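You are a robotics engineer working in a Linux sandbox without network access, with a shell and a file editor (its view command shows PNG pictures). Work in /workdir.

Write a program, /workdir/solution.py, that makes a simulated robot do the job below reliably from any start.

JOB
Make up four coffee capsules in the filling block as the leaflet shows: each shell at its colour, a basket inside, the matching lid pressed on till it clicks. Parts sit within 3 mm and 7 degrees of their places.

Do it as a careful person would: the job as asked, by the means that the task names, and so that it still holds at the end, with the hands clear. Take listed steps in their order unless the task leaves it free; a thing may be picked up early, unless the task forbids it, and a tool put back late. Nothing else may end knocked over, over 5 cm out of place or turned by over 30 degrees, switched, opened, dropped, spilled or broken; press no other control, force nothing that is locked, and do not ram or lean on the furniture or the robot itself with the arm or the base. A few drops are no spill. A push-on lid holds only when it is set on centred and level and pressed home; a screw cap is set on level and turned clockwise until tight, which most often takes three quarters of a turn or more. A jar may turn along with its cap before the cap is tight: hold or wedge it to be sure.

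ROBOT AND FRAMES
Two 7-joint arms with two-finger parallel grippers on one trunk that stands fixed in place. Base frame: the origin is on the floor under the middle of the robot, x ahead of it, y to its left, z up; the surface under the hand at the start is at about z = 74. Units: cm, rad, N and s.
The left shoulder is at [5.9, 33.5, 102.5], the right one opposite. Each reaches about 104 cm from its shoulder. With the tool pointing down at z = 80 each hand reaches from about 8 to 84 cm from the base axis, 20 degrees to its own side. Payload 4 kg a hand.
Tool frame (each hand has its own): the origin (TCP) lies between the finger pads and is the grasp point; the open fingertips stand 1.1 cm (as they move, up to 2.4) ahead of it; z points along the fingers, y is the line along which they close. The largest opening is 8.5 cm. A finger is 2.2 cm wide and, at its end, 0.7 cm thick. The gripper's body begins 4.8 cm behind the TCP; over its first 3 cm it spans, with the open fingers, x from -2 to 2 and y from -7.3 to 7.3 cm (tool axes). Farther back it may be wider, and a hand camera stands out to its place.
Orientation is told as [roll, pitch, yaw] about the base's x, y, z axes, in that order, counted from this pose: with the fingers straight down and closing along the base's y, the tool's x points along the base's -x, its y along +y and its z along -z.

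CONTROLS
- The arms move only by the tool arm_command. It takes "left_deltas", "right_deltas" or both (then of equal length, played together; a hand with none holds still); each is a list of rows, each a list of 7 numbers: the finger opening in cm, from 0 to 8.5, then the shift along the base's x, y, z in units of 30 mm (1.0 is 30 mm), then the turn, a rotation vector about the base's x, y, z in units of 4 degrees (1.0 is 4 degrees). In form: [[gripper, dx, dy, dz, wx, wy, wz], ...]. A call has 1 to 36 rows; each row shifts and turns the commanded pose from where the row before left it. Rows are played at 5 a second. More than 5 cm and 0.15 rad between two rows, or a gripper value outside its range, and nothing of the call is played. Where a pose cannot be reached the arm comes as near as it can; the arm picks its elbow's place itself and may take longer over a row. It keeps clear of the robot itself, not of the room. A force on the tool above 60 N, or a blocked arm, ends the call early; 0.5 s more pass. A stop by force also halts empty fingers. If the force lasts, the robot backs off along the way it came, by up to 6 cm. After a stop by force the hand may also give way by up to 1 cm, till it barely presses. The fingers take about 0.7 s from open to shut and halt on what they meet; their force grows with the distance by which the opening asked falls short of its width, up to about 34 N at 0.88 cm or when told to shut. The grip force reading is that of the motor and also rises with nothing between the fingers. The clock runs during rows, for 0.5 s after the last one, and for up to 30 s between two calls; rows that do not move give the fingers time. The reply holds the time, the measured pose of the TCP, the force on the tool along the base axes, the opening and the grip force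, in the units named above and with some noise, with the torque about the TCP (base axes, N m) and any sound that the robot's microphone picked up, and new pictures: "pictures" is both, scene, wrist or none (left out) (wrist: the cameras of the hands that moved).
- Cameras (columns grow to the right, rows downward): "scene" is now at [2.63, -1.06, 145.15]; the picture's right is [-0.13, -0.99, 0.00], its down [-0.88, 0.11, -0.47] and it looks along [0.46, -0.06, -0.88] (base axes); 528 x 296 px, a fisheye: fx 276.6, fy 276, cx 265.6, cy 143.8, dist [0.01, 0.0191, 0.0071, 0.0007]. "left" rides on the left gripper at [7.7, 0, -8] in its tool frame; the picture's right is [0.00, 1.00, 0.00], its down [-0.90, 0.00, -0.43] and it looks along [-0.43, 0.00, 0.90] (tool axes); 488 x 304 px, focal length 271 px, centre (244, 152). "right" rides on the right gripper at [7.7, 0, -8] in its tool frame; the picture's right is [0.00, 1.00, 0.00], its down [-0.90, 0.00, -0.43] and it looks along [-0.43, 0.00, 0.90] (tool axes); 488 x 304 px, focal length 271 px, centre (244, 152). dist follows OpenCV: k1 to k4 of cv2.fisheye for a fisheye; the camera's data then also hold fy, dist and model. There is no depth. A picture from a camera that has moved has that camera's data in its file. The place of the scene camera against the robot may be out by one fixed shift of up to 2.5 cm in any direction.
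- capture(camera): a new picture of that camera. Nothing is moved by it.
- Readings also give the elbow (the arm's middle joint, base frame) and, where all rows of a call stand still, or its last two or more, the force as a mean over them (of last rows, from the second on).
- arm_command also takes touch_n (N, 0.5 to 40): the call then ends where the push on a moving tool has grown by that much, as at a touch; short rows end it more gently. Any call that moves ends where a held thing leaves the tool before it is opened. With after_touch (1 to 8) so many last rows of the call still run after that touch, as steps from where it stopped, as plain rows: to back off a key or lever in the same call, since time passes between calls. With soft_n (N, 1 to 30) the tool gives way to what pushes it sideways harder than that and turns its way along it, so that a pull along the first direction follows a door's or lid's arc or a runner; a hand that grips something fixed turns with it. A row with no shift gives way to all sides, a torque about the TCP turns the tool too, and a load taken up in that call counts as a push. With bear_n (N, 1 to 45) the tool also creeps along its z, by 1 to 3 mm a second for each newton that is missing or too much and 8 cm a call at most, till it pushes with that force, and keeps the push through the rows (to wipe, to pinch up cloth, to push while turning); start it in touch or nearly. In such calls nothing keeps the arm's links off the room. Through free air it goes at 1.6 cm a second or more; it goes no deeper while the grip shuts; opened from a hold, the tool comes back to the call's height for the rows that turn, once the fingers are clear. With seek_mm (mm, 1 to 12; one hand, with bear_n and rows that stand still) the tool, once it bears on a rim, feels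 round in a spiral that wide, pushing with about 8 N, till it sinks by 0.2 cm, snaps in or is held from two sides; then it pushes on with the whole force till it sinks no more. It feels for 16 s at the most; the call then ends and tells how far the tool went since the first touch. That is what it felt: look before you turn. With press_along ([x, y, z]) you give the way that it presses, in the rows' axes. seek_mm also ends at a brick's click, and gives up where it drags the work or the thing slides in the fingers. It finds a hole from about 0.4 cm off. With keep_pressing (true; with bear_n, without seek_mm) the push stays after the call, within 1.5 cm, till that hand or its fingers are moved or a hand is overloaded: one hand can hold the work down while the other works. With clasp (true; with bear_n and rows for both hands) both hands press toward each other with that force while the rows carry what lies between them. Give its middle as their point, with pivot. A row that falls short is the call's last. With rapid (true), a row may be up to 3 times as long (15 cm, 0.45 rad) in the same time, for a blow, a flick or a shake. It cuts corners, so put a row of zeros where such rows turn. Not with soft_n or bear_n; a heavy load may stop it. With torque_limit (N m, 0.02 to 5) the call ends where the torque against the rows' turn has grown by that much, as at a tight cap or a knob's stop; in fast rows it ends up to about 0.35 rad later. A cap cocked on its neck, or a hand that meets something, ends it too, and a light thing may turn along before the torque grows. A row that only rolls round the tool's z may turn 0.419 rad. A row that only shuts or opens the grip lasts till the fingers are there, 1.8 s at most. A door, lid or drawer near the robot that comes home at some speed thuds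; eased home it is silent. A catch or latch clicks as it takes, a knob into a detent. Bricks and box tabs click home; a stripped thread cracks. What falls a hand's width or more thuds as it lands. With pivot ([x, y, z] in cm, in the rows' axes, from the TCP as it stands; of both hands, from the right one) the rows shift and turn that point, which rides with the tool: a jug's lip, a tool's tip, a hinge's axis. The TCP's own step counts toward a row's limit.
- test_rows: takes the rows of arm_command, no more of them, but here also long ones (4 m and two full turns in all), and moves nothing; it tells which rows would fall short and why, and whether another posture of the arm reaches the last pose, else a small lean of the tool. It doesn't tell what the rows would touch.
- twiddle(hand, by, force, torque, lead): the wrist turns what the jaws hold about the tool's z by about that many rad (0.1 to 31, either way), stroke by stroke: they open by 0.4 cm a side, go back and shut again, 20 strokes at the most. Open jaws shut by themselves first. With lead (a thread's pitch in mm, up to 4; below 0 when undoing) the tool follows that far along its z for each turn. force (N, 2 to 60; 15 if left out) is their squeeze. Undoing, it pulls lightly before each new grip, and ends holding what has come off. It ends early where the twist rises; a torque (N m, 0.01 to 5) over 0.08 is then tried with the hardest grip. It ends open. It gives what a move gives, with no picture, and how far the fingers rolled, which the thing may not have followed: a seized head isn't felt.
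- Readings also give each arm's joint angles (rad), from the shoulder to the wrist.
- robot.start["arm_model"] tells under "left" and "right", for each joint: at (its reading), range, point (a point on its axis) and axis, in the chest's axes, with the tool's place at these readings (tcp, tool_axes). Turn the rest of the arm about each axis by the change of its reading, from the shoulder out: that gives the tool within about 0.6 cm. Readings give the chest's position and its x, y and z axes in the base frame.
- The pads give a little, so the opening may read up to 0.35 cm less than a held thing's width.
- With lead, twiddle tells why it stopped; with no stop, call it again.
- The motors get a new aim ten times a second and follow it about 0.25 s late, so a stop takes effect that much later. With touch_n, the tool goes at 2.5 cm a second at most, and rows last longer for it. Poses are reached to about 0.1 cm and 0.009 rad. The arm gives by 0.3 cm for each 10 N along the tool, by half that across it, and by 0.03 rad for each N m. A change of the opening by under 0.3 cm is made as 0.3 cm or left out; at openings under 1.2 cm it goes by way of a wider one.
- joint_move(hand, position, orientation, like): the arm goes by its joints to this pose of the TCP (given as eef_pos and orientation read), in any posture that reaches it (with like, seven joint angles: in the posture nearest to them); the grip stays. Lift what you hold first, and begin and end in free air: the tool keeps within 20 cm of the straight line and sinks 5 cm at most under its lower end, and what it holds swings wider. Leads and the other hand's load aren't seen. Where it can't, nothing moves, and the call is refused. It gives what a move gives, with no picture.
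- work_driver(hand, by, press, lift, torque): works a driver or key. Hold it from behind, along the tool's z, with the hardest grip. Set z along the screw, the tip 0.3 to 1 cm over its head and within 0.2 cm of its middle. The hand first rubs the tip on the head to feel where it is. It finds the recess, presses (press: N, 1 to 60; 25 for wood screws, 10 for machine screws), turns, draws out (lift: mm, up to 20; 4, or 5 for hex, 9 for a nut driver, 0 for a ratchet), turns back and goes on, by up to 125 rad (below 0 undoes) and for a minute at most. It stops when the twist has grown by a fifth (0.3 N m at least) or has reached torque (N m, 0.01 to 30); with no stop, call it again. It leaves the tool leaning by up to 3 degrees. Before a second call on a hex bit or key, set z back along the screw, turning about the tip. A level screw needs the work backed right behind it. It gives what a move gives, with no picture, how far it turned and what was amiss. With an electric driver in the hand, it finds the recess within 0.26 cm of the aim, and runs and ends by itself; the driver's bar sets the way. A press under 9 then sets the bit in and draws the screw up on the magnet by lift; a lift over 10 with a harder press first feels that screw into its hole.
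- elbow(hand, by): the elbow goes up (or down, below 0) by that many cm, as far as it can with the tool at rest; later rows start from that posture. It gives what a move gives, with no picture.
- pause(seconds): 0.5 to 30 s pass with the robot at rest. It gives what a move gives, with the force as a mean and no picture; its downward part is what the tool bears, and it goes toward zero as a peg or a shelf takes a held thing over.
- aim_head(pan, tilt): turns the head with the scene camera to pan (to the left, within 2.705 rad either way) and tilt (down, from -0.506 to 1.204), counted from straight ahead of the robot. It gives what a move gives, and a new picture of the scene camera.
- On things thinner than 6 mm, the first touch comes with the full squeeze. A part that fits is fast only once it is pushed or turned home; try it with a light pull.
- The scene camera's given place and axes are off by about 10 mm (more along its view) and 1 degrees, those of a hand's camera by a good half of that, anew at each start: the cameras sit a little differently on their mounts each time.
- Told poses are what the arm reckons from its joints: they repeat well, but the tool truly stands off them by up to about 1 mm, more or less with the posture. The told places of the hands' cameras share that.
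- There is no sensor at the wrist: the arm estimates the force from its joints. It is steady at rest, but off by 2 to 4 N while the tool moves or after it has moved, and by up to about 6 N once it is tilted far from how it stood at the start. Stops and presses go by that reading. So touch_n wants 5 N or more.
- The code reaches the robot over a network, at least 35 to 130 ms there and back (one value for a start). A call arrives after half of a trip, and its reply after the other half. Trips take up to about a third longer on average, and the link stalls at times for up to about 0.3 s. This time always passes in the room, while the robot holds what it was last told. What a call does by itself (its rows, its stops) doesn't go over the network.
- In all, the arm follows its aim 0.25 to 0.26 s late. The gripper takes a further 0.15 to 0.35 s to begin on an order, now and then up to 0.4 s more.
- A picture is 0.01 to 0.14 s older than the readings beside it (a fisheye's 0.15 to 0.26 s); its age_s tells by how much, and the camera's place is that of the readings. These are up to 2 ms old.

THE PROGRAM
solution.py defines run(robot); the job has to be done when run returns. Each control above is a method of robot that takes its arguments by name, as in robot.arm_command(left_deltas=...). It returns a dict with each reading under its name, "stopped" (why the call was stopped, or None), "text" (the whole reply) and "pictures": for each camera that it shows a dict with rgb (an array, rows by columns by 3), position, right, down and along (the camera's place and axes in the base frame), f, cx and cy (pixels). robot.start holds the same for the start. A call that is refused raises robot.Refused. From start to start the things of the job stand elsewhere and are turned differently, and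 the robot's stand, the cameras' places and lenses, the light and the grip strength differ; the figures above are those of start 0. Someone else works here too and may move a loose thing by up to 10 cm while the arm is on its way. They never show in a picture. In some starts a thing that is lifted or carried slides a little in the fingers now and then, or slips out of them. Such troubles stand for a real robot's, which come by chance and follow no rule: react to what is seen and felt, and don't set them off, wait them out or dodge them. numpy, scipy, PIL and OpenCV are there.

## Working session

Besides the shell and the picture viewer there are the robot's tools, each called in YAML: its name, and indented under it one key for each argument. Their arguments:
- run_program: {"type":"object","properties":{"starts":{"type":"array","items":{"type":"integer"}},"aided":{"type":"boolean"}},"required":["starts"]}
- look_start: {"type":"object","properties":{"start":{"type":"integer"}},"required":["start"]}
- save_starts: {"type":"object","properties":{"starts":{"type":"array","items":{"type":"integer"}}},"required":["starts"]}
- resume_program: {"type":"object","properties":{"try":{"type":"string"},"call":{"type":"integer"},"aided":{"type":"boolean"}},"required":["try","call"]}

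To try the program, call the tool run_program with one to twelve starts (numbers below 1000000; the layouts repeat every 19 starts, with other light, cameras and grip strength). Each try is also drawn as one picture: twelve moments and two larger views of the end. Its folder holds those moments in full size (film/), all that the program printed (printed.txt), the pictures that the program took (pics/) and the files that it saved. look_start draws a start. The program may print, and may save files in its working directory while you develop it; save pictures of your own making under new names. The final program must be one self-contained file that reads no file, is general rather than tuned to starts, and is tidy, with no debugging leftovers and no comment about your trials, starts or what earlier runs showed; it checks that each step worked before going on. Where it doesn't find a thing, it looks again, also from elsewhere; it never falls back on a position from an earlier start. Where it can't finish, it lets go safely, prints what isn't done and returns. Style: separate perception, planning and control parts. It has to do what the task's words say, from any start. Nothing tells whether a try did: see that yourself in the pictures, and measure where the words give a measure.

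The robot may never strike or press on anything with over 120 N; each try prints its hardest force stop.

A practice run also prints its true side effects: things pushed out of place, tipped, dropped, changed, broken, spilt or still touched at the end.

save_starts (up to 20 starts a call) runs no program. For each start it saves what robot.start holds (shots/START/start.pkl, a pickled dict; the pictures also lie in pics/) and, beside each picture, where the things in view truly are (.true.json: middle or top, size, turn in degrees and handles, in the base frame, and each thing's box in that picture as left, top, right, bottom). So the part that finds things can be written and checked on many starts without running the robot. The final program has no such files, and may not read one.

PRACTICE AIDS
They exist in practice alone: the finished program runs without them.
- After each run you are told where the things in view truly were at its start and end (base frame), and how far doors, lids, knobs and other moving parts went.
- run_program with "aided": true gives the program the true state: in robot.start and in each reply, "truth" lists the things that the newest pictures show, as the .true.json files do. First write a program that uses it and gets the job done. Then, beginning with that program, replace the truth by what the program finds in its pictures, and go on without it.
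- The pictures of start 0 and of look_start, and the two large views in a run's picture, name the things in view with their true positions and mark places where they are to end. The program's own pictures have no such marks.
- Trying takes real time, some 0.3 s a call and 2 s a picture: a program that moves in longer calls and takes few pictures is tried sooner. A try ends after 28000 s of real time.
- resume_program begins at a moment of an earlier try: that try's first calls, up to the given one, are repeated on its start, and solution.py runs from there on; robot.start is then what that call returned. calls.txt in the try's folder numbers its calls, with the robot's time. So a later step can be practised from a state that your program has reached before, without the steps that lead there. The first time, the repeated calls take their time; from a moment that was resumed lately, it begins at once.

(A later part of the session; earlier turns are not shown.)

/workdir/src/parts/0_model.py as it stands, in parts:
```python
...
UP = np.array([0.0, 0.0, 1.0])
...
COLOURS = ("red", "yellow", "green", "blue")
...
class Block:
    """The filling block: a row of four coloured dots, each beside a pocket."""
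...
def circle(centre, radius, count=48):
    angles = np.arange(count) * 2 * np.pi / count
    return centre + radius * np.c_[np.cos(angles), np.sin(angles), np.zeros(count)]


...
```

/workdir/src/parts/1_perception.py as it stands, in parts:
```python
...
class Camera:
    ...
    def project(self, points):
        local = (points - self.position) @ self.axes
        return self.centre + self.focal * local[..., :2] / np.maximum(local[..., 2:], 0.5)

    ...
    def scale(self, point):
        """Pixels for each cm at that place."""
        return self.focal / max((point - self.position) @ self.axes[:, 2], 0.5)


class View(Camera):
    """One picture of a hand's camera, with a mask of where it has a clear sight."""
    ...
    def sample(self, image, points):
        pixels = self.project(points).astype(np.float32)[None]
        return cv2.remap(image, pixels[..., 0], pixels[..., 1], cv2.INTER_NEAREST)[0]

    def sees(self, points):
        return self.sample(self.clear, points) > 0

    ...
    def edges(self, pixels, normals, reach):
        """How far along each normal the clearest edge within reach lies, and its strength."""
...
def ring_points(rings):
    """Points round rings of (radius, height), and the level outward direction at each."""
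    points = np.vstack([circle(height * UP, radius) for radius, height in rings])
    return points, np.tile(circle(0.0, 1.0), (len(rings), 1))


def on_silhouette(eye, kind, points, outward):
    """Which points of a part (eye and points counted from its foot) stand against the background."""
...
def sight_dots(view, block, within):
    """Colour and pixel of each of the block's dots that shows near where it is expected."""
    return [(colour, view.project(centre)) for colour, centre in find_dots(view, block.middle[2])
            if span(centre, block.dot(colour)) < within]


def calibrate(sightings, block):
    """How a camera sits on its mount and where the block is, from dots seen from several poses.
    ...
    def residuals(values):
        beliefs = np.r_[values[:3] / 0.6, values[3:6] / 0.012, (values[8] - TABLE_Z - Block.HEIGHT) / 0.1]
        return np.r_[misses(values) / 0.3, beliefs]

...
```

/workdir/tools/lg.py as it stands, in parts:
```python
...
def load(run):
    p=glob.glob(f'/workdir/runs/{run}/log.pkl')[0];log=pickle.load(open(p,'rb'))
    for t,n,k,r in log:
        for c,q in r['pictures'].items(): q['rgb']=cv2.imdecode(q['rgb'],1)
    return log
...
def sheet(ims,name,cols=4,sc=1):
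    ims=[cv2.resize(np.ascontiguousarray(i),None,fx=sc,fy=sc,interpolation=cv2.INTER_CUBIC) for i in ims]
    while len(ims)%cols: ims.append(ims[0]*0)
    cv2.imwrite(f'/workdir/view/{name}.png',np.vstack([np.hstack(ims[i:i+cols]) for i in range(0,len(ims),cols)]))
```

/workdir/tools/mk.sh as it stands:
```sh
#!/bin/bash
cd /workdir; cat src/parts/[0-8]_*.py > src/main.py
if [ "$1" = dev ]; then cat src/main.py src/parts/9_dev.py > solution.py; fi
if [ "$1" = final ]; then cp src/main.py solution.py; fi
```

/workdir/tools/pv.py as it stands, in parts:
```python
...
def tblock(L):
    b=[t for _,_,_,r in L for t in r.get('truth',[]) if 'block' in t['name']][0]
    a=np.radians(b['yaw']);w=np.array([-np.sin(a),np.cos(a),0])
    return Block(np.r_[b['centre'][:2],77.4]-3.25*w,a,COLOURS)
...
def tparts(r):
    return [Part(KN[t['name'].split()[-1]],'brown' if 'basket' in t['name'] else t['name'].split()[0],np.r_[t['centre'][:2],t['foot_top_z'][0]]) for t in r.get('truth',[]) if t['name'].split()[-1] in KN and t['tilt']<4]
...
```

run_program:
  starts: [6,19,22,27,34,30,35,47]
  aided: true

```text
start 6: the program ran to its end; ended at 120 s after 53 calls; force stops 0; side effects: none; picture: runs/014_start6/film.png
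truly, at the start (base frame, cm): filling block middle [57.3, 13.0, 75.7], turned 94.0 degrees; red capsule shell middle [63.9, 36.7, 75.8], turned 20.0 degrees; filled coffee basket middle [71.7, 27.3, 76.2], turned -102.0 degrees; yellow capsule shell middle [51.3, 36.6, 75.8], turned 86.0 degrees; filled coffee basket middle [69.8, 20.2, 76.2], turned -54.0 degrees; green capsule shell middle [72.2, 48.3, 75.8], turned 111.0 degrees; filled coffee basket middle [67.9, 7.6, 76.2], turned -40.0 degrees; blue capsule shell middle [37.1, 40.5, 75.8], turned 139.0 degrees; filled coffee basket middle [73.0, -1.2, 76.2], turned -170.0 degrees; red capsule lid middle [53.4, -10.9, 75.0], turned 85.0 degrees; yellow capsule lid middle [47.7, -18.7, 75.0], turned -33.0 degrees; green capsule lid middle [45.9, 6.3, 75.0], turned -30.0 degrees; blue capsule lid middle [63.5, -13.0, 75.0], turned -36.0 degrees; leaflet middle [89.5, 15.2, 87.3], turned -96.0 degrees
truly, at the end (base frame, cm): filling block middle [57.3, 13.0, 75.7], turned 94.0 degrees; red capsule shell middle [63.9, 36.7, 75.8], turned 20.0 degrees; filled coffee basket middle [71.7, 27.3, 76.2], turned -102.0 degrees; yellow capsule shell middle [51.3, 36.6, 75.8], turned 86.0 degrees; filled coffee basket middle [69.8, 20.2, 76.2], turned -54.0 degrees; green capsule shell middle [72.2, 48.3, 75.8], turned 111.0 degrees; filled coffee basket middle [67.9, 7.6, 76.2], turned -40.0 degrees; blue capsule shell middle [37.1, 40.5, 75.8], turned 139.0 degrees; filled coffee basket middle [73.0, -1.2, 76.2], turned -170.0 degrees; red capsule lid middle [53.4, -10.9, 75.0], turned 85.0 degrees; yellow capsule lid middle [47.7, -18.7, 75.0], turned -33.0 degrees; green capsule lid middle [45.9, 6.3, 75.0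], turned -30.0 degrees; blue capsule lid middle [63.5, -13.0, 75.0], turned -36.0 degrees
stopped: the right camera did not see the block's dots well enough
not done: shell of the red capsule, shell of the yellow capsule, shell of the green capsule, shell of the blue capsule, basket of the red capsule, basket of the yellow capsule, basket of the green capsule, basket of the blue capsule, lid of the red capsule, lid of the yellow capsule, lid of the green capsule, lid of the blue capsule
calls 54 sim 120.5 cpu 4

start 19: the program ran to its end; ended at 533 s after 346 calls; force stops 0; side effects: none; picture: runs/014_start19/film.png
truly, at the start (base frame, cm): filling block middle [53.6, 1.9, 75.7], turned -91.0 degrees; red capsule shell middle [67.4, 27.6, 75.8], turned -67.0 degrees; filled coffee basket middle [70.4, 11.2, 76.2], turned -30.0 degrees; yellow capsule shell middle [56.2, 26.1, 75.8], turned -11.0 degrees; filled coffee basket middle [63.5, 1.9, 76.2], turned 45.0 degrees; green capsule shell middle [56.1, 37.7, 75.8], turned -93.0 degrees; filled coffee basket middle [72.8, -2.4, 76.2], turned -63.0 degrees; blue capsule shell middle [37.5, 24.2, 75.8], turned 18.0 degrees; filled coffee basket middle [70.2, -14.5, 76.2], turned -112.0 degrees; red capsule lid middle [53.6, -27.8, 75.0], turned 85.0 degrees; yellow capsule lid middle [64.7, -33.1, 75.0], turned 121.0 degrees; green capsule lid middle [37.8, -19.7, 75.0], turned -91.0 degrees; blue capsule lid middle [67.3, -22.3, 75.0], turned -48.0 degrees
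truly, at the end (base frame, cm): filling block middle [53.6, 1.9, 75.7], turned -91.0 degrees; red capsule shell middle [54.2, 13.1, 77.4], turned -61.0 degrees; filled coffee basket middle [53.8, 5.6, 78.0], turned -41.0 degrees; yellow capsule shell middle [53.9, 5.6, 77.4], turned 1.0 degrees; filled coffee basket middle [54.1, 13.2, 78.0], turned 52.0 degrees; green capsule shell middle [53.7, -2.0, 77.4], turned -92.0 degrees; filled coffee basket middle [53.6, -2.0, 78.0], turned -46.0 degrees; blue capsule shell middle [53.6, -9.4, 77.4], turned 41.0 degrees; filled coffee basket middle [53.6, -9.5, 78.0], turned -102.0 degrees; red capsule lid middle [54.2, 13.1, 79.6], turned 127.0 degrees; yellow capsule lid middle [53.9, 5.6, 79.6], turned 119.0 degrees; green capsule lid middle [53.7, -2.0, 79.6], turned -122.0 degrees; blue capsule lid middle [53.6, -9.4, 79.6], turned -64.0 degrees
all four capsules are made up
calls 347 sim 533.3 cpu 21

start 22: the program ran to its end; ended at 848 s after 518 calls; force stops 0; side effects: none; picture: runs/014_start22/film.png
truly, at the start (base frame, cm): filling block middle [56.8, 8.6, 75.7], turned -92.0 degrees; red capsule shell middle [59.5, 32.6, 75.8], turned 69.0 degrees; filled coffee basket middle [70.5, 26.2, 76.2], turned 39.0 degrees; yellow capsule shell middle [41.8, 19.6, 75.8], turned 152.0 degrees; filled coffee basket middle [67.8, 15.7, 76.2], turned 148.0 degrees; green capsule shell middle [71.1, 36.5, 75.8], turned -76.0 degrees; filled coffee basket middle [67.1, 8.6, 76.2], turned -68.0 degrees; blue capsule shell middle [59.7, 41.9, 75.8], turned -126.0 degrees; filled coffee basket middle [68.2, -2.1, 76.2], turned -111.0 degrees; red capsule lid middle [58.7, -22.1, 75.0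], turned -90.0 degrees; yellow capsule lid middle [54.2, -32.4, 75.0], turned -114.0 degrees; green capsule lid middle [48.8, -14.6, 75.0], turned 54.0 degrees; blue capsule lid middle [69.1, -12.8, 75.0], turned -98.0 degrees
truly, at the end (base frame, cm): filling block middle [56.8, 8.6, 75.7], turned -92.0 degrees; red capsule shell middle [57.5, 19.9, 77.4], turned 71.0 degrees; filled coffee basket middle [56.8, -2.7, 78.0], turned 9.0 degrees; yellow capsule shell middle [57.2, 12.3, 77.4], turned 165.0 degrees; green capsule shell middle [46.0, 5.3, 75.8], turned -58.0 degrees; blue capsule shell middle [56.8, -2.7, 77.4], turned -129.0 degrees; red capsule lid middle [57.5, 19.9, 79.6], turned -80.0 degrees; yellow capsule lid middle [57.2, 12.3, 79.6], turned -128.0 degrees; green capsule lid middle [46.0, 5.2, 78.2], turned 38.0 degrees; blue capsule lid middle [56.8, -2.7, 79.6], turned -86.0 degrees
lid of the green capsule: it did not click
lid of the green capsule: the pocket did not look as expected
lid of the green capsule: the pocket did not look as expected
lid of the green capsule: the pocket did not look as expected
lid of the green capsule: the pocket did not look as expected
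lid of the green capsule: the pocket did not look as expected
lid of the green capsule: the pocket did not look as expected
lid of the green capsule: the pocket did not look as expected
not done: lid of the green capsule
calls 519 sim 847.5 cpu 38

start 27: the program ran to its end; ended at 855 s after 528 calls; force stops 0; side effects: none; picture: runs/014_start27/film.png
truly, at the start (base frame, cm): filling block middle [52.9, -0.6, 75.7], turned -89.0 degrees; red capsule shell middle [65.4, 14.6, 75.8], turned 44.0 degrees; filled coffee basket middle [68.4, 6.1, 76.2], turned -94.0 degrees; yellow capsule shell middle [37.2, 10.5, 75.8], turned 168.0 degrees; filled coffee basket middle [68.4, -2.3, 76.2], turned -44.0 degrees; green capsule shell middle [46.6, 20.7, 75.8], turned -110.0 degrees; filled coffee basket middle [61.9, 3.7, 76.2], turned -172.0 degrees; blue capsule shell middle [59.5, 31.5, 75.8], turned 169.0 degrees; filled coffee basket middle [65.5, -13.4, 76.2], turned -24.0 degrees; red capsule lid middle [39.1, -35.3, 75.0], turned -97.0 degrees; yellow capsule lid middle [58.2, -39.2, 75.0], turned 57.0 degrees; green capsule lid middle [40.9, -23.0, 75.0], turned 23.0 degrees; blue capsule lid middle [53.6, -25.6, 75.0], turned 176.0 degrees
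truly, at the end (base frame, cm): filling block middle [52.9, -0.6, 75.7], turned -89.0 degrees; red capsule shell middle [52.9, 10.7, 77.4], turned 71.0 degrees; filled coffee basket middle [53.6, -11.7, 78.0], turned -112.0 degrees; yellow capsule shell middle [53.2, 3.2, 77.4], turned -147.0 degrees; green capsule shell middle [44.2, -3.8, 76.2], turned -75.0 degrees; blue capsule shell middle [53.6, -11.8, 77.4], turned 180.0 degrees; red capsule lid middle [52.9, 10.7, 79.6], turned -56.0 degrees; yellow capsule lid middle [53.2, 3.2, 79.6], turned 61.0 degrees; green capsule lid middle [42.0, -4.3, 76.7], turned 44.0 degrees; blue capsule lid middle [53.6, -11.8, 79.6], turned -169.0 degrees
basket of the yellow capsule: it is no longer where it was seen
lid of the green capsule: it did not click
lid of the green capsule: the pocket did not look as expected
lid of the green capsule: the pocket did not look as expected
lid of the green capsule: the pocket did not look as expected
lid of the green capsule: the pocket did not look as expected
lid of the green capsule: the pocket did not look as expected
lid of the green capsule: the pocket did not look as expected
lid of the green capsule: the pocket did not look as expected
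not done: lid of the green capsule
calls 529 sim 854.6 cpu 35

start 34: the program ran to its end; ended at 1186 s after 721 calls; force stops 0; side effects: none; picture: runs/014_start34/film.png
truly, at the start (base frame, cm): filling block middle [58.2, -3.7, 75.7], turned -75.0 degrees; red capsule shell middle [72.7, 24.4, 75.8], turned -19.0 degrees; filled coffee basket middle [74.7, 5.7, 76.2], turned -58.0 degrees; yellow capsule shell middle [42.1, 19.7, 75.8], turned -76.0 degrees; filled coffee basket middle [76.9, -3.6, 76.2], turned -83.0 degrees; green capsule shell middle [63.3, 33.0, 75.8], turned 100.0 degrees; filled coffee basket middle [74.9, -11.3, 76.2], turned 122.0 degrees; blue capsule shell middle [59.8, 23.7, 75.8], turned 25.0 degrees; filled coffee basket middle [72.7, -18.9, 76.2], turned -154.0 degrees; red capsule lid middle [45.0, -29.0, 75.0], turned 15.0 degrees; yellow capsule lid middle [70.4, -38.1, 75.0], turned -86.0 degrees; green capsule lid middle [58.6, -30.9, 75.0], turned 55.0 degrees; blue capsule lid middle [67.1, -28.7, 75.0], turned -83.0 degrees
truly, at the end (base frame, cm): filling block middle [58.2, -3.7, 75.7], turned -75.0 degrees; yellow capsule shell middle [57.4, 0.0, 77.4], turned -97.0 degrees; green capsule shell middle [46.7, -7.3, 75.8], turned 70.0 degrees; blue capsule shell middle [47.2, -17.7, 75.8], turned -15.0 degrees; red capsule lid middle [55.5, 7.2, 79.6], turned 47.0 degrees; yellow capsule lid middle [57.4, 0.0, 79.6], turned -73.0 degrees; green capsule lid middle [46.7, -7.3, 78.2], turned 83.0 degrees; blue capsule lid middle [47.2, -17.7, 78.2], turned -65.0 degrees
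lid of the green capsule: it did not click
lid of the green capsule: the pocket did not look as expected
lid of the green capsule: the pocket did not look as expected
lid of the green capsule: the pocket did not look as expected
lid of the green capsule: the pocket did not look as expected
lid of the green capsule: the pocket did not look as expected
lid of the green capsule: the pocket did not look as expected
lid of the green capsule: the pocket did not look as expected
lid of the blue capsule: it did not click
lid of the blue capsule: the pocket did not look as expected
lid of the blue capsule: the pocket did not look as expected
lid of the blue capsule: the pocket did not look as expected
lid of the blue capsule: the pocket did not look as expected
lid of the blue capsule: the pocket did not look as expected
lid of the blue capsule: the pocket did not look as expected
lid of the blue capsule: the pocket did not look as expected
not done: lid of the green capsule, lid of the blue capsule
calls 722 sim 1186.3 cpu 60

start 30: the program ran to its end; ended at 835 s after 542 calls; force stops 0; side effects: none; picture: runs/014_start30/film.png
truly, at the start (base frame, cm): filling block middle [49.5, 7.9, 75.7], turned -93.0 degrees; red capsule shell middle [45.7, 30.0, 75.8], turned 36.0 degrees; filled coffee basket middle [69.1, 25.4, 76.2], turned 11.0 degrees; yellow capsule shell middle [29.8, 15.1, 75.8], turned -158.0 degrees; filled coffee basket middle [66.7, 18.2, 76.2], turned -27.0 degrees; green capsule shell middle [62.0, 32.5, 75.8], turned -161.0 degrees; filled coffee basket middle [60.3, 17.8, 76.2], turned 81.0 degrees; blue capsule shell middle [56.5, 48.8, 75.8], turned -47.0 degrees; filled coffee basket middle [65.7, 6.1, 76.2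], turned 37.0 degrees; red capsule lid middle [31.3, -21.8, 75.0], turned 154.0 degrees; yellow capsule lid middle [62.9, -25.8, 75.0], turned 123.0 degrees; green capsule lid middle [26.0, -2.0, 75.0], turned -96.0 degrees; blue capsule lid middle [63.1, -14.3, 75.0], turned -104.0 degrees; leaflet middle [84.6, 10.9, 87.3], turned -94.0 degrees
truly, at the end (base frame, cm): filling block middle [49.5, 7.9, 75.7], turned -93.0 degrees; red capsule shell middle [50.4, 19.1, 77.4], turned 40.0 degrees; filled coffee basket middle [49.1, -3.5, 78.0], turned -25.0 degrees; green capsule shell middle [49.5, 4.0, 77.4], turned -161.0 degrees; blue capsule shell middle [49.1, -3.4, 77.4], turned -68.0 degrees; red capsule lid middle [50.4, 19.1, 79.6], turned -176.0 degrees; yellow capsule lid middle [38.4, 11.8, 78.2], turned 174.0 degrees; green capsule lid middle [49.5, 4.0, 79.6], turned -70.0 degrees; blue capsule lid middle [49.1, -3.4, 79.6], turned -139.0 degrees
shell of the green capsule: the shell is not between the fingers
lid of the yellow capsule: it did not click
lid of the yellow capsule: the pocket did not look as expected
lid of the yellow capsule: the pocket did not look as expected
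lid of the yellow capsule: the pocket did not look as expected
lid of the yellow capsule: the pocket did not look as expected
lid of the yellow capsule: the pocket did not look as expected
lid of the yellow capsule: the pocket did not look as expected
lid of the yellow capsule: the pocket did not look as expected
not done: lid of the yellow capsule
calls 543 sim 834.9 cpu 44

start 35: the program ran to its end; ended at 572 s after 362 calls; force stops 0; side effects: none; picture: runs/014_start35/film.png
truly, at the start (base frame, cm): filling block middle [49.8, 17.6, 75.7], turned -94.0 degrees; red capsule shell middle [65.4, 41.0, 75.8], turned 37.0 degrees; filled coffee basket middle [65.4, 29.6, 76.2], turned -76.0 degrees; yellow capsule shell middle [44.6, 41.5, 75.8], turned -78.0 degrees; filled coffee basket middle [66.5, 20.5, 76.2], turned 51.0 degrees; green capsule shell middle [56.4, 43.5, 75.8], turned -91.0 degrees; filled coffee basket middle [59.1, 6.2, 76.2], turned -92.0 degrees; blue capsule shell middle [56.5, 52.5, 75.8], turned -178.0 degrees; filled coffee basket middle [65.2, 13.7, 76.2], turned 108.0 degrees; red capsule lid middle [49.3, -14.1, 75.0], turned 4.0 degrees; yellow capsule lid middle [63.4, -22.9, 75.0], turned -101.0 degrees; green capsule lid middle [40.3, -4.7, 75.0], turned -144.0 degrees; blue capsule lid middle [66.9, -2.0, 75.0], turned 178.0 degrees
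truly, at the end (base frame, cm): filling block middle [49.8, 17.6, 75.7], turned -94.0 degrees; red capsule shell middle [51.0, 28.8, 77.4], turned 24.0 degrees; yellow capsule shell middle [50.4, 21.4, 77.4], turned -105.0 degrees; green capsule shell middle [49.9, 13.9, 77.4], turned -110.0 degrees; blue capsule shell middle [49.3, 6.3, 77.4], turned 164.0 degrees; filled coffee basket middle [49.3, 6.3, 78.0], turned 92.0 degrees; red capsule lid middle [51.0, 28.8, 79.6], turned 46.0 degrees; yellow capsule lid middle [50.4, 21.4, 79.6], turned -49.0 degrees; green capsule lid middle [49.9, 13.9, 79.6], turned -91.0 degrees; blue capsule lid middle [49.3, 6.3, 79.6], turned -153.0 degrees
shell of the yellow capsule: it has moved
all four capsules are made up
calls 363 sim 572.1 cpu 21

start 47: the program ran to its end; ended at 1309 s after 758 calls; force stops 0; side effects: none; picture: runs/014_start47/film.png
truly, at the start (base frame, cm): filling block middle [54.2, -5.4, 75.7], turned -87.0 degrees; red capsule shell middle [68.3, 15.8, 75.8], turned -28.0 degrees; filled coffee basket middle [76.3, 5.1, 76.2], turned 32.0 degrees; yellow capsule shell middle [39.4, 6.8, 75.8], turned -154.0 degrees; filled coffee basket middle [74.4, -2.4, 76.2], turned 17.0 degrees; green capsule shell middle [56.1, 32.8, 75.8], turned -69.0 degrees; filled coffee basket middle [64.7, -17.7, 76.2], turned 143.0 degrees; blue capsule shell middle [43.5, 25.7, 75.8], turned -110.0 degrees; filled coffee basket middle [74.7, -9.0, 76.2], turned -2.0 degrees; red capsule lid middle [51.5, -41.5, 75.0], turned 42.0 degrees; yellow capsule lid middle [73.0, -27.9, 75.0], turned 99.0 degrees; green capsule lid middle [60.5, -34.4, 75.0], turned 0.0 degrees; blue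 capsule lid middle [74.0, -17.4, 75.0], turned -41.0 degrees
truly, at the end (base frame, cm): filling block middle [54.2, -5.4, 75.7], turned -87.0 degrees; red capsule shell middle [43.5, 3.3, 75.8], turned 0.0 degrees; filled coffee basket middle [54.6, -9.2, 78.0], turned 15.0 degrees; yellow capsule shell middle [54.3, -1.7, 77.4], turned -109.0 degrees; green capsule shell middle [54.7, -9.1, 77.4], turned -59.0 degrees; filled coffee basket middle [54.4, -1.7, 78.0], turned 160.0 degrees; blue capsule shell middle [55.1, -16.7, 77.4], turned -162.0 degrees; filled coffee basket middle [73.3, -12.0, 75.8], turned 0.0 degrees; red capsule lid middle [43.5, 3.3, 78.2], turned 95.0 degrees; yellow capsule lid middle [54.3, -1.7, 79.6], turned 127.0 degrees; green capsule lid middle [54.7, -9.1, 79.6], turned -1.0 degrees; blue capsule lid middle [73.9, -18.3, 75.0], turned -47.0 degrees
basket of the green capsule: the basket is not between the fingers
basket of the blue capsule: no such basket was found
basket of the blue capsule: no such basket was found
basket of the blue capsule: no such basket was found
basket of the blue capsule: no such basket was found
basket of the blue capsule: no such basket was found
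basket of the blue capsule: no such basket was found
basket of the blue capsule: no such basket was found
basket of the blue capsule: no such basket was found
lid of the red capsule: it did not click
lid of the red capsule: the pocket did not look as expected
lid of the red capsule: the pocket did not look as expected
lid of the red capsule: the pocket did not look as expected
lid of the red capsule: the pocket did not look as expected
lid of the red capsule: the pocket did not look as expected
lid of the red capsule: the pocket did not look as expected
lid of the red capsule: the pocket did not look as expected
not done: basket of the blue capsule, lid of the red capsule, lid of the blue capsule
calls 759 sim 1309.1 cpu 84
```

```bash
cd /workdir; for s in 22 27 34 30 47; do echo == $s; grep -h 'snap' runs/014_start$s/trace.txt | cut -c1-200 | grep -v press_down; done; echo; grep -h -B3 'left the tool' runs/014_start*/trace.txt | grep -v '^    ' | cut -c1-210; grep -v '^    ' runs/014_start22/trace.txt | grep 'green lid' | sed -n 15,30p | cut -c1-170; grep -h '^    C' runs/014*/trace.txt
```

```text
== 22
323 529.8 green lid put/release/set_opening r [56.77, 4.73, 80.62] [0.0, 0.002, -0.56] F [0.3, 0.4, 1.4] gap 6.11 0.1  ['heard: snap']
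== 27
320 496.1 green lid put/release/set_opening r [53.36, -4.35, 80.65] [-0.005, 0.005, -0.555] F [0.5, 0.8, 0.8] gap 6.12 0.0  ['heard: snap']
== 34
319 487.3 green lid put/release/set_opening r [59.15, -7.25, 80.69] [-0.002, 0.011, -0.241] F [0.3, -2.0, -2.5] gap 6.11 0.1  ['heard: snap']
529 854.3 blue lid put/release/set_opening r [61.39, -14.74, 81.16] [0.002, -0.003, -0.175] F [-1.4, -2.7, -1.5] gap 6.11 0.1  ['heard: snap']
== 30
301 465.7 yellow lid put/release/set_opening r [50.08, 11.44, 80.76] [-0.002, 0.007, 0.489] F [0.6, -0.3, 0.4] gap 6.13 0.1  ['heard: snap']
== 47
508 925.6 red lid put/release/set_opening r [52.92, 5.84, 81.11] [-0.002, 0.0, 0.187] F [-1.5, -2.7, 2.1] gap 6.12 0.1  ['heard: snap']

102 160.6 green shell pick/still_there/look l [62.23, 32.7, 77.93] [0.005, 0.0, 0.485] F [0.0, 0.0, 1.1] gap 6.55 0.1  
103 162.9 green shell pick/set_opening l [62.24, 32.69, 77.97] [0.005, 0.0, 0.485] F [-0.3, 0.2, 3.6] gap 4.93 13.3  
104 164.9 green shell put/carry/go l [62.48, 32.89, 85.44] [0.003, -0.002, 0.485] F [-0.8, 0.5, 0.9] gap 4.65 0.1 stopped in row 6 (left hand): the held thing left the tool; the comman 
--
193 320.4 green basket pick/still_there/look r [74.66, -9.02, 79.67] [0.002, -0.103, -0.164] F [-2.0, -1.6, 2.0] gap 5.27 0.1  
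194 322.2 green basket pick/set_opening r [74.66, -9.01, 79.69] [0.002, -0.103, -0.164] F [-2.1, -1.6, 2.2] gap 3.84 17.2  
195 323.7 green basket put/carry/go r [74.81, -9.03, 85.64] [0.003, -0.105, -0.164] F [-1.1, -1.9, 0.5] gap 3.37 0.0 stopped in row 5 (right hand): the held thing left the tool; the comma 
319 524.2 green lid put/go r [56.74, 4.8, 82.8] [0.0, -0.002, -0.56] F [0.2, -1.6, 1.9] gap 4.99 37.6  
320 525.1 green lid put/measure_load/look r [56.73, 4.79, 82.8] [0.0, -0.002, -0.56] F [0.3, -1.5, 2.1] gap 4.99 37.3  
321 525.9 green lid put/go r [56.76, 4.71, 82.77] [0.002, -0.002, -0.56] F [0.3, -1.0, 0.7] gap 4.99 37.5  
322 528.1 green lid put/lower r [56.84, 4.78, 80.85] [0.0, 0.002, -0.56] F [0.8, -0.4, 5.5] gap 4.99 37.4  
323 529.8 green lid put/release/set_opening r [56.77, 4.73, 80.62] [0.0, 0.002, -0.56] F [0.3, 0.4, 1.4] gap 6.11 0.1  ['heard: snap']
324 530.8 green lid travel/rise/go r [56.76, 4.75, 85.87] [0.002, 0.004, -0.56] F [1.2, -0.1, 0.9] gap 6.11 0.1  
325 532.1 green lid look_at_pocket/travel/go r [57.13, 4.59, 85.88] [0.002, 0.002, -0.56] F [0.1, -0.8, 1.3] gap 6.53 0.1  
326 532.9 green lid look_at_pocket/look/look r [57.1, 4.6, 85.84] [0.002, 0.002, -0.56] F [-0.4, -0.3, 2.0] gap 6.53 0.1  
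327 534.5 green lid press_home/go r [56.92, 4.62, 85.94] [-0.004, 0.007, -0.56] F [-0.3, -0.4, 0.1] gap 0.0 30.0  
328 535.8 green lid press_home/set_opening r [56.93, 4.61, 85.95] [-0.004, 0.007, -0.56] F [-0.3, -0.2, 0.1] gap 0.0 29.6  
329 536.6 green lid press_home/go r [56.9, 4.66, 83.95] [-0.004, 0.007, -0.56] F [0.6, 0.1, 1.8] gap 0.0 29.8  
330 538.0 green lid press_home r [56.97, 4.69, 83.1] [-0.002, 0.005, -0.56] F [-0.6, -1.5, 6.4] gap 0.0 28.1  
331 540.2 green lid press_home/press_down r [57.09, 4.84, 83.0] [0.009, 0.0, -0.56] F [-3.3, -5.6, 29.4] gap 0.0 27.8  
332 542.4 green lid press_home/press_down r [57.1, 4.84, 82.99] [0.01, 0.002, -0.559] F [-7.1, -7.9, 39.7] gap 0.0 28.0  
333 543.4 green lid travel/rise/go r [56.88, 4.59, 83.14] [-0.012, 0.007, -0.559] F [1.4, 0.0, -0.1] gap 0.0 29.6  
334 544.7 green lid pick/travel/go r [56.7, 4.59, 83.18] [-0.016, 0.002, -0.56] F [0.9, -0.4, 1.0] gap 6.56 0.0  
    C [4, 3, 3, 4, 3, 4, 3] [0.02 0.36 0.58] [0.07 0.35 0.22] [53.47  1.81 77.35] -91.6 0.1
    C [4, 3, 3, 4, 3, 4, 3] [-0.02  0.36 -0.17] [0.01 0.31 0.08] [53.48  1.86 77.42] -91.6 0.09
    C [4, 3, 3, 3, 3, 4, 4] [0.29 0.31 0.74] [ 0.08 -0.33 -0.79] [56.88  8.66 77.22] -91.7 0.09
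    C [4, 3, 3, 4, 3, 4, 3] [ 0.5  -0.04  0.92] [-0.79  0.16  0.04] [56.87  8.54 77.42] -91.8 0.15
    C [4, 3, 3, 3, 3, 3, 4] [0.36 0.4  0.56] [ 0.04 -0.62 -0.51] [56.87  8.67 77.43] -91.9 0.12
    C [4, 3, 3, 3, 3, 3, 4] [0.33 0.39 0.68] [ 0.27 -0.57 -0.5 ] [56.88  8.66 77.31] -91.9 0.1
    C [4, 3, 3, 3, 3, 3, 4] [0.33 0.4  0.62] [ 0.21 -0.54 -0.66] [56.88  8.65 77.36] -91.8 0.07
    C [4, 3, 3, 3, 3, 3, 4] [0.32 0.37 0.63] [ 0.08 -0.43 -0.72] [56.87  8.67 77.35] -91.7 0.07
    C [4, 3, 3, 3, 3, 3, 4] [0.34 0.38 0.67] [ 0.24 -0.58 -0.77] [56.88  8.66 77.3 ] -91.8 0.11
    C [4, 3, 3, 3, 3, 3, 4] [0.32 0.42 0.55] [ 0.13 -0.54 -0.34] [56.87  8.65 77.42] -92.0 0.08
    C [4, 3, 3, 3, 3, 3, 4] [0.35 0.45 0.59] [ 0.36 -0.67 -0.62] [56.88  8.65 77.39] -91.8 0.08
    C [4, 3, 3, 4, 3, 4, 3] [-0.53 -0.26  0.28] [ 0.22 -0.15  0.36] [52.92 -0.56 77.36] -88.6 0.07
    C [4, 3, 3, 4, 3, 4, 3] [-0.16  0.15 -0.08] [ 0.06 -0.36 -0.57] [52.89 -0.55 77.3 ] -88.3 0.1
    C [4, 3, 3, 4, 3, 3, 3] [-0.48 -0.16  0.14] [ 0.39 -0.36  0.52] [52.93 -0.57 77.51] -88.8 0.09
    C [4, 3, 3, 4, 3, 3, 3] [-0.51 -0.24  0.2 ] [ 0.15 -0.22  0.67] [52.92 -0.57 77.45] -88.8 0.09
    C [4, 3, 3, 4, 3, 3, 3] [-0.52 -0.26  0.25] [ 0.17 -0.15  0.38] [52.92 -0.56 77.39] -88.7 0.1
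    C [4, 3, 3, 4, 3, 3, 3] [-0.52 -0.27  0.33] [ 0.35 -0.16  0.34] [52.92 -0.56 77.3 ] -88.6 0.07
    C [4, 3, 3, 4, 3, 3, 3] [-0.54 -0.28  0.28] [ 0.19 -0.09  0.29] [52.92 -0.56 77.36] -88.6 0.06
    C [4, 3, 3, 4, 3, 3, 3] [-0.49 -0.26  0.27] [ 0.2  -0.31  0.49] [52.93 -0.57 77.37] -88.7 0.12
    C [4, 3, 3, 4, 3, 3, 3] [-0.52 -0.24  0.26] [ 0.28 -0.2   0.37] [52.92 -0.57 77.37] -88.7 0.08
    C [4, 3, 3, 4, 3, 4, 3] [-0.17 -0.86  0.2 ] [-0.39 -0.54  1.64] [49.4   7.78 77.39] -93.4 0.06
    C [4, 3, 4, 4, 3, 4, 3] [-0.56  0.17 -0.27] [-0.15 -0.44  0.09] [49.41  7.81 77.43] -93.3 0.13
    C [4, 3, 3, 4, 3, 4, 4] [-0.21 -0.85  0.28] [-0.17 -0.36  1.42] [49.4   7.79 77.3 ] -93.2 0.07
    C [4, 3, 3, 4, 3, 4, 4] [-0.17 -0.91  0.32] [-0.36 -0.49  1.54] [49.4   7.8  77.27] -93.3 0.08
    C [4, 3, 3, 4, 3, 4, 4] [-0.19 -0.83  0.19] [-0.28 -0.46  1.66] [49.4   7.79 77.39] -93.4 0.05
    C [4, 3, 3, 4, 3, 4, 4] [-0.19 -0.92  0.3 ] [-0.4  -0.44  1.51] [49.4   7.79 77.29] -93.3 0.09
    C [4, 3, 3, 4, 3, 4, 4] [-0.18 -0.8   0.14] [-0.24 -0.47  1.67] [49.39  7.78 77.45] -93.4 0.11
    C [4, 3, 3, 4, 3, 4, 4] [-0.21 -0.88  0.3 ] [-0.25 -0.31  1.34] [49.39  7.8  77.28] -93.2 0.11
    C [4, 3, 3, 4, 3, 4, 4] [-0.15 -0.81  0.17] [-0.22 -0.59  1.65] [49.39  7.79 77.42] -93.4 0.04
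    C [4, 2, 3, 4, 3, 4, 3] [ 0.34 -0.6   0.74] [-0.36  0.38 -0.65] [58.27 -3.85 77.37] -74.8 0.14
    C [4, 3, 3, 3, 3, 4, 4] [-0.22 -0.06 -0.52] [-0.04 -0.24  0.97] [58.11 -3.82 77.4 ] -75.0 0.05
    C [4, 3, 3, 4, 3, 4, 3] [ 0.33 -0.57  0.62] [-0.49  0.37 -0.31] [58.27 -3.85 77.49] -75.0 0.1
    C [4, 3, 3, 4, 3, 4, 3] [ 0.35 -0.6   0.71] [-0.42  0.34 -0.55] [58.28 -3.85 77.4 ] -74.8 0.08
    C [4, 2, 3, 4, 3, 4, 3] [ 0.32 -0.62  0.69] [-0.55  0.44 -0.31] [58.28 -3.85 77.42] -75.0 0.11
    C [4, 3, 3, 4, 3, 4, 3] [ 0.33 -0.62  0.72] [-0.5   0.46 -0.64] [58.28 -3.84 77.38] -74.8 0.1
    C [4, 2, 3, 4, 3, 4, 3] [ 0.31 -0.65  0.77] [-0.49  0.5  -0.56] [58.28 -3.84 77.32] -74.8 0.1
    C [4, 2, 3, 4, 3, 4, 3] [ 0.25 -0.62  0.77] [-0.4   0.76 -0.52] [58.27 -3.83 77.32] -74.8 0.1
    C [4, 2, 3, 4, 3, 4, 3] [ 0.33 -0.58  0.65] [-0.41  0.39 -0.45] [58.28 -3.85 77.44] -74.9 0.09
    C [4, 2, 3, 4, 3, 4, 3] [ 0.32 -0.61  0.73] [-0.46  0.42 -0.4 ] [58.28 -3.85 77.37] -74.9 0.1
    C [4, 2, 3, 4, 3, 4, 3] [ 0.32 -0.62  0.75] [-0.43  0.47 -0.49] [58.28 -3.85 77.35] -74.8 0.07
    C [4, 2, 3, 4, 3, 4, 3] [ 0.34 -0.63  0.72] [-0.52  0.36 -0.44] [58.28 -3.84 77.38] -74.9 0.1
    C [4, 2, 3, 4, 3, 4, 3] [ 0.34 -0.6   0.7 ] [-0.42  0.34 -0.29] [58.28 -3.86 77.39] -75.0 0.09
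    C [4, 2, 2, 4, 3, 4, 3] [ 0.34 -0.64  0.72] [-0.64  0.42 -0.62] [58.26 -3.83 77.39] -74.8 0.11
    C [4, 2, 2, 4, 3, 4, 3] [ 0.33 -0.53  0.63] [-0.3   0.44 -0.52] [58.27 -3.84 77.48] -74.8 0.11
    C [4, 2, 3, 4, 3, 4, 3] [ 0.31 -0.59  0.68] [-0.44  0.46 -0.38] [58.28 -3.84 77.42] -74.9 0.11
    C [4, 3, 3, 3, 3, 4, 4] [-0.02  0.07  0.11] [ 0.21 -0.86 -1.15] [49.81 17.66 76.87] -93.7 0.09
    C [4, 4, 4, 3, 3, 3] [0.48 0.19 0.19] [-0.51 -0.06  0.3 ] [49.84 17.6  77.36] -94.1 0.07
    C [4, 3, 2, 4, 3, 4, 3] [ 0.39 -0.05 -0.51] [ 0.57 -0.08  0.84] [54.2  -5.41 77.31] -86.6 0.1
    C [4, 3, 2, 4, 3, 4, 2] [-0.84 -0.65 -0.11] [-0.63 -0.36  0.26] [54.14 -5.42 77.42] -86.6 0.06
    C [5, 3, 3, 4, 3, 4, 3] [ 0.41 -0.05 -0.53] [ 0.57 -0.18  0.95] [54.21 -5.41 77.33] -86.6 0.14
    C [5, 4, 2, 4, 3, 4, 3] [ 0.38 -0.15 -0.35] [ 0.55 -0.04  0.77] [54.21 -5.41 77.14] -86.5 0.08
    C [6, 4, 2, 4, 3, 4, 3] [ 0.39 -0.02 -0.5 ] [ 0.7  -0.07  1.15] [54.21 -5.42 77.3 ] -86.7 0.08
    C [5, 4, 3, 4, 3, 4, 3] [ 0.35 -0.01 -0.55] [0.68 0.09 0.86] [54.2  -5.41 77.35] -86.5 0.11
    C [5, 4, 2, 4, 3, 4, 3] [ 0.41  0.03 -0.58] [ 0.72 -0.2   1.21] [54.22 -5.41 77.4 ] -86.8 0.06
    C [4, 4, 3, 4, 3, 4, 3] [ 0.4  -0.1  -0.46] [ 0.48 -0.12  0.85] [54.19 -5.41 77.26] -86.6 0.08
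    C [5, 3, 3, 4, 4, 4, 3] [ 0.36 -0.02 -0.54] [ 0.67 -0.04  1.17] [54.22 -5.42 77.33] -86.7 0.09
    C [4, 3, 3, 3, 3, 4, 3] [ 0.16 -0.13  0.63] [ 0.37  0.29 -0.35] [57.42 12.89 77.3 ] 94.1 0.1
```

```bash
cd /workdir; cat > /tmp/t.py <<'EOF'
import sys,glob,pickle;sys.path[:0]=['tools','src']
import numpy as np
np.set_printoptions(precision=3,suppress=True,linewidth=200)
A=[];S=[]
for f in sorted(glob.glob('runs/014*/log.pkl')):
    L=pickle.load(open(f,'rb'));cmd={};prev={}
    for i,(t,n,k,r) in enumerate(L):
        if 'lid' in t: break
        if n=='joint_move':cmd[k['hand']]=np.array(k['position'],float);continue
        if n!='arm_command':continue
        s='left' if 'left_deltas' in k else 'right';p=np.array(r[s+'_eef_pos'])
        if r['stopped'] or 'reach' in r['text']:cmd[s]=None
        if cmd.get(s) is None:cmd[s]=p;prev[s]=None;continue
        cmd[s]=cmd[s]+3*np.sum(k[s+'_deltas'],0)[1:4];e=p-cmd[s]
        if t.endswith('pick/lower') and prev.get(s) is not None:A.append(np.r_[prev[s],e])
        if t.endswith('/look') and prev.get(s) is not None:S.append(e-prev[s])
        prev[s]=e
A=np.array(A);print(len(A),'before',A[:,:3].std(0),'after',A[:,3:].std(0),'change',(A[:,3:]-A[:,:3]).mean(0),(A[:,3:]-A[:,:3]).std(0),np.abs(A[:,3:]-A[:,:3]).max(0));print('settle',np.std(S,0),np.abs(S).max(0))
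EOF
python /tmp/t.py
cat > tools/ev.py <<'EOF'
import sys;sys.path[:0]=['tools','src']
from pv import *
from collections import defaultdict
def calib(L):
    B=tblock(L);out={}
    for side in('left','right'):
        S=[]
        for t,n,k,r in L[1:]:
            if t.startswith('prepare/calibrate') and side in r['pictures']:
                v=View(r,side,np.zeros(6));S.append((v.picture,sight_dots(v,B,3)))
        if S: out[side]=calibrate(S[:7],B)
    return out
def cases(runs):
    import os
    out=[]
    for run in runs:
        f=f'/tmp/cases_{run}.pkl'
        if not os.path.exists(f):
            L=load(run);C=calib(L);cs=[];seen=defaultdict(int)
            for i,(t,n,k,r) in enumerate(L):
                if r['pictures'] and i:
                    side=list(r['pictures'])[-1];seen[t]+=1
                    if side in C and seen[t]<9:
                        r['pictures'][side]['rgb']=cv2.imencode('.png',r['pictures'][side]['rgb'])[1]
                        m,b,_=C[side];cs.append((run,i,t,side,r,m,(b.middle,b.heading,b.colours)))
            pickle.dump(cs,open(f,'wb'))
        for run,i,t,side,r,m,b in pickle.load(open(f,'rb')):
            r['pictures'][side]['rgb']=cv2.imdecode(r['pictures'][side]['rgb'],1)
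            yield run,i,t,side,r,m,Block(*b)
RUNS=['013_start1']+['014_start%d'%s for s in(19,22,27,34,30,35,47)]
EOF
sed -i 's/(values\[8\] - TABLE_Z - Block.HEIGHT) \/ 0.1/(values[8] - TABLE_Z - Block.HEIGHT) \/ 0.02/' src/parts/1_perception.py; tools/mk.sh
cat > /tmp/t.py <<'EOF'
import sys;sys.path[:0]=['tools','src']
from ev import *
# radial offsets of edges per ring and per azimuth, at the true pose (xy refit)
R=defaultdict(list)
for run,i,t,side,r,m,b in cases(RUNS):
    for who,kn,col,foot,sunk,k in r.get('meas',[]):
        if who not in('still_there','measure_load'):continue
        tp=[p for p in tparts(r) if p.kind.name==kn and np.linalg.norm(p.foot-foot)<1]
        if not tp:continue
        p=tp[0];v=View(r,side,m);K=p.kind
        rings=[(K.mark,K.height)]+list(K.outline)
        pts,o=ring_points(rings);e=on_silhouette(v.position-p.foot,K,pts,o);e[:48]=True
        px=v.project(p.foot+pts);tt=v.project(p.foot+pts+.01*np.cross(UP,o))-px;nn=tt[:,::-1]*[1,-1]/np.linalg.norm(tt,axis=1,keepdims=True)
        ms,st=v.edges(px,nn,.2*v.scale(p.top));sl=((v.project(p.foot+pts+.01*o)-px)*nn).sum(1)/.01
        eye=(v.position-p.foot)*[1,1,0];az=o@eye/np.linalg.norm(eye);ok=e&v.sees(p.foot+pts)
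        for j in np.flatnonzero(ok):R[kn,who,rings[j//48],'near' if az[j]>.6 else 'far' if az[j]<-.6 else 'side'].append((ms[j]/sl[j],st[j]))
for k in sorted(R):
    a=np.array(R[k])
    if len(a)>150:print(k,len(a),np.percentile(a[:,0],[10,25,50,75,90]),'str',np.percentile(a[:,1],[10,50]).round())
EOF
python /tmp/t.py
```

```text
57 before [0.136 0.113 0.081] after [0.129 0.112 0.089] change [ 0.01   0.003 -0.019] [0.032 0.032 0.047] [0.09 0.07 0.14]
settle [0.027 0.034 0.035] [0.14 0.16 0.15]
('basket', 'measure_load', (1.5, 0.0), 'near') 874 [-0.08 -0.05 -0.01  0.05  0.09] str [12. 16.]
('basket', 'measure_load', (1.5, 0.0), 'side') 445 [-0.03  0.01  0.05  0.1   0.15] str [11. 17.]
('basket', 'measure_load', (1.72, 4.3), 'far') 874 [-0.03  0.02  0.07  0.11  0.14] str [20. 28.]
('basket', 'measure_load', (1.72, 4.3), 'near') 874 [-0.07 -0.03  0.01  0.06  0.12] str [14. 23.]
('basket', 'measure_load', (1.72, 4.3), 'side') 729 [-0.03  0.01  0.05  0.09  0.13] str [ 9. 19.]
('basket', 'measure_load', (1.93, 3.45), 'side') 188 [-0.06 -0.03 -0.    0.05  0.09] str [ 7. 16.]
('basket', 'measure_load', (1.93, 4.3), 'far') 874 [-0.21 -0.17 -0.12 -0.07 -0.02] str [18. 25.]
('basket', 'measure_load', (1.93, 4.3), 'side') 205 [-0.22 -0.17 -0.13 -0.08 -0.03] str [13. 22.]
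('basket', 'still_there', (1.5, 0.0), 'near') 905 [-0.13 -0.09 -0.03  0.04  0.13] str [2. 4.]
('basket', 'still_there', (1.5, 0.0), 'side') 447 [-0.03  0.01  0.05  0.1   0.15] str [3. 6.]
('basket', 'still_there', (1.72, 4.3), 'far') 905 [-0.05  0.    0.05  0.1   0.14] str [18. 26.]
('basket', 'still_there', (1.72, 4.3), 'near') 905 [-0.06 -0.03  0.02  0.08  0.13] str [16. 24.]
('basket', 'still_there', (1.72, 4.3), 'side') 1262 [-0.03  0.    0.04  0.08  0.11] str [17. 25.]
('basket', 'still_there', (1.93, 3.45), 'side') 551 [-0.2  -0.14 -0.06  0.    0.05] str [ 4. 12.]
('basket', 'still_there', (1.93, 4.3), 'far') 905 [-0.14 -0.11 -0.06 -0.    0.04] str [16. 24.]
('basket', 'still_there', (1.93, 4.3), 'side') 1072 [-0.13 -0.09 -0.02  0.01  0.04] str [14. 21.]
('lid', 'measure_load', (0.57, 1.95), 'far') 1386 [-0.04  0.    0.06  0.12  0.16] str [14. 20.]
('lid', 'measure_load', (0.57, 1.95), 'near') 1386 [-0.08 -0.04  0.02  0.08  0.12] str [14. 20.]
('lid', 'measure_load', (0.57, 1.95), 'side') 1932 [-0.05 -0.02  0.03  0.07  0.1 ] str [13. 20.]
('lid', 'measure_load', (2.45, 1.95), 'far') 1380 [-0.12 -0.08 -0.02  0.03  0.08] str [15. 23.]
('lid', 'measure_load', (2.45, 1.95), 'side') 454 [-0.11 -0.07 -0.02  0.02  0.06] str [14. 21.]
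('lid', 'measure_load', (2.55, 0.0), 'near') 1386 [-0.08 -0.04  0.02  0.08  0.13] str [ 6. 13.]
('lid', 'measure_load', (2.55, 0.0), 'side') 549 [-0.07 -0.04  0.01  0.06  0.09] str [13. 19.]
('lid', 'measure_load', (2.55, 1.85), 'far') 1280 [-0.11 -0.07 -0.02  0.04  0.09] str [15. 22.]
('lid', 'measure_load', (2.55, 1.85), 'side') 401 [-0.13 -0.09 -0.04 -0.    0.03] str [14. 21.]
('lid', 'still_there', (0.57, 1.95), 'far') 1028 [-0.06 -0.02  0.06  0.12  0.15] str [13. 19.]
('lid', 'still_there', (0.57, 1.95), 'near') 1054 [-0.07 -0.04  0.02  0.09  0.14] str [13. 20.]
('lid', 'still_there', (0.57, 1.95), 'side') 1442 [-0.06 -0.03  0.02  0.08  0.12] str [13. 19.]
('lid', 'still_there', (2.45, 1.95), 'far') 962 [-0.13 -0.09 -0.01  0.04  0.07] str [11. 22.]
('lid', 'still_there', (2.45, 1.95), 'side') 326 [-0.11 -0.08 -0.03  0.03  0.06] str [10. 19.]
('lid', 'still_there', (2.55, 0.0), 'near') 1054 [-0.1  -0.06 -0.    0.09  0.13] str [ 8. 15.]
('lid', 'still_there', (2.55, 0.0), 'side') 540 [-0.09 -0.05 -0.    0.06  0.09] str [ 8. 12.]
('lid', 'still_there', (2.55, 1.85), 'far') 931 [-0.13 -0.09 -0.02  0.04  0.08] str [11. 22.]
('lid', 'still_there', (2.55, 1.85), 'side') 1203 [-0.15 -0.1  -0.06  0.    0.05] str [ 9. 18.]
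('shell', 'measure_load', (1.7, 0.0), 'near') 971 [-0.03 -0.    0.04  0.12  0.17] str [ 6. 11.]
('shell', 'measure_load', (1.7, 0.0), 'side') 322 [-0.09  0.01  0.06  0.12  0.16] str [ 8. 14.]
('shell', 'measure_load', (2.0, 3.6), 'far') 971 [0.01 0.09 0.14 0.22 0.26] str [13. 22.]
('shell', 'measure_load', (2.0, 3.6), 'near') 971 [-0.12 -0.09 -0.05  0.03  0.08] str [11. 21.]
('shell', 'measure_load', (2.0, 3.6), 'side') 1095 [-0.03  0.03  0.1   0.15  0.19] str [ 8. 16.]
('shell', 'measure_load', (2.22, 3.6), 'far') 959 [-0.2  -0.12 -0.05  0.02  0.06] str [13. 23.]
('shell', 'measure_load', (2.22, 3.6), 'side') 416 [-0.17 -0.11 -0.06 -0.01  0.02] str [13. 21.]
('shell', 'measure_load', (2.55, 2.8), 'near') 453 [-0.14 -0.11 -0.07  0.    0.05] str [15. 22.]
('shell', 'still_there', (1.7, 0.0), 'near') 921 [-0.16 -0.03  0.02  0.1   0.18] str [5. 8.]
('shell', 'still_there', (1.7, 0.0), 'side') 229 [-0.15 -0.06  0.03  0.09  0.16] str [ 6. 11.]
('shell', 'still_there', (2.0, 3.6), 'far') 931 [0.03 0.08 0.15 0.22 0.25] str [13. 24.]
('shell', 'still_there', (2.0, 3.6), 'near') 935 [-0.11 -0.07 -0.02  0.05  0.12] str [11. 19.]
('shell', 'still_there', (2.0, 3.6), 'side') 1298 [-0.03  0.01  0.06  0.13  0.19] str [ 6. 12.]
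('shell', 'still_there', (2.22, 3.6), 'far') 917 [-0.18 -0.14 -0.05  0.01  0.04] str [14. 24.]
('shell', 'still_there', (2.22, 3.6), 'side') 385 [-0.14 -0.1  -0.04  0.02  0.06] str [14. 23.]
('shell', 'still_there', (2.55, 2.8), 'near') 479 [-0.13 -0.09 -0.03  0.02  0.07] str [11. 20.]
('shell', 'still_there', (2.55, 2.8), 'side') 560 [-0.11 -0.07 -0.01  0.03  0.06] str [11. 21.]
('shell', 'still_there', (2.55, 3.05), 'side') 1187 [-0.1  -0.05 -0.01  0.03  0.07] str [12. 21.]
```

```bash
cd /workdir; cat > /tmp/t.py <<'EOF'
import sys;sys.path[:0]=['tools','src']
from ev import *
ims={'shell':[],'basket':[]};used=set()
for run,i,t,side,r,m,b in cases(RUNS):
    for who,kn,col,foot,sunk,k in r.get('meas',[]):
        if who!='measure_load' or kn=='lid' or (run,kn) in used:continue
        if kn=='shell' and col!=COLOURS[len(ims[kn])%4]:continue
        used.add((run,kn));v=View(r,side,m);im=r['pictures'][side]['rgb'][134:304,159:329,::-1]
        ims[kn].append(np.clip((im/255)**.7*255,0,255).astype(np.uint8))
        if kn=='basket':print(run,np.median(v.sample(v.hsv,circle(foot+4.3*UP,1.)),0),np.median(v.sample(v.lab,circle(foot+4.3*UP,1.)),0))
sheet(ims['shell']+ims['basket'],'a',4,2)
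EOF
python /tmp/t.py
```

```text
013_start1 [12.11  0.77  0.11] [4.44 6.4  4.23]
014_start19 [22.69  0.87  0.11] [5.06 5.35 6.17]
014_start22 [25.72  0.73  0.22] [15.51  9.68 16.45]
014_start27 [28.28  0.94  0.15] [ 7.82  7.14 10.76]
014_start34 [23.79  0.84  0.12] [5.67 5.79 6.65]
014_start30 [28.75  0.72  0.27] [20.1   9.1  19.65]
014_start35 [24.17  0.84  0.13] [6.27 7.08 8.38]
014_start47 [28.27  0.76  0.31] [23.22 11.66 23.84]
```

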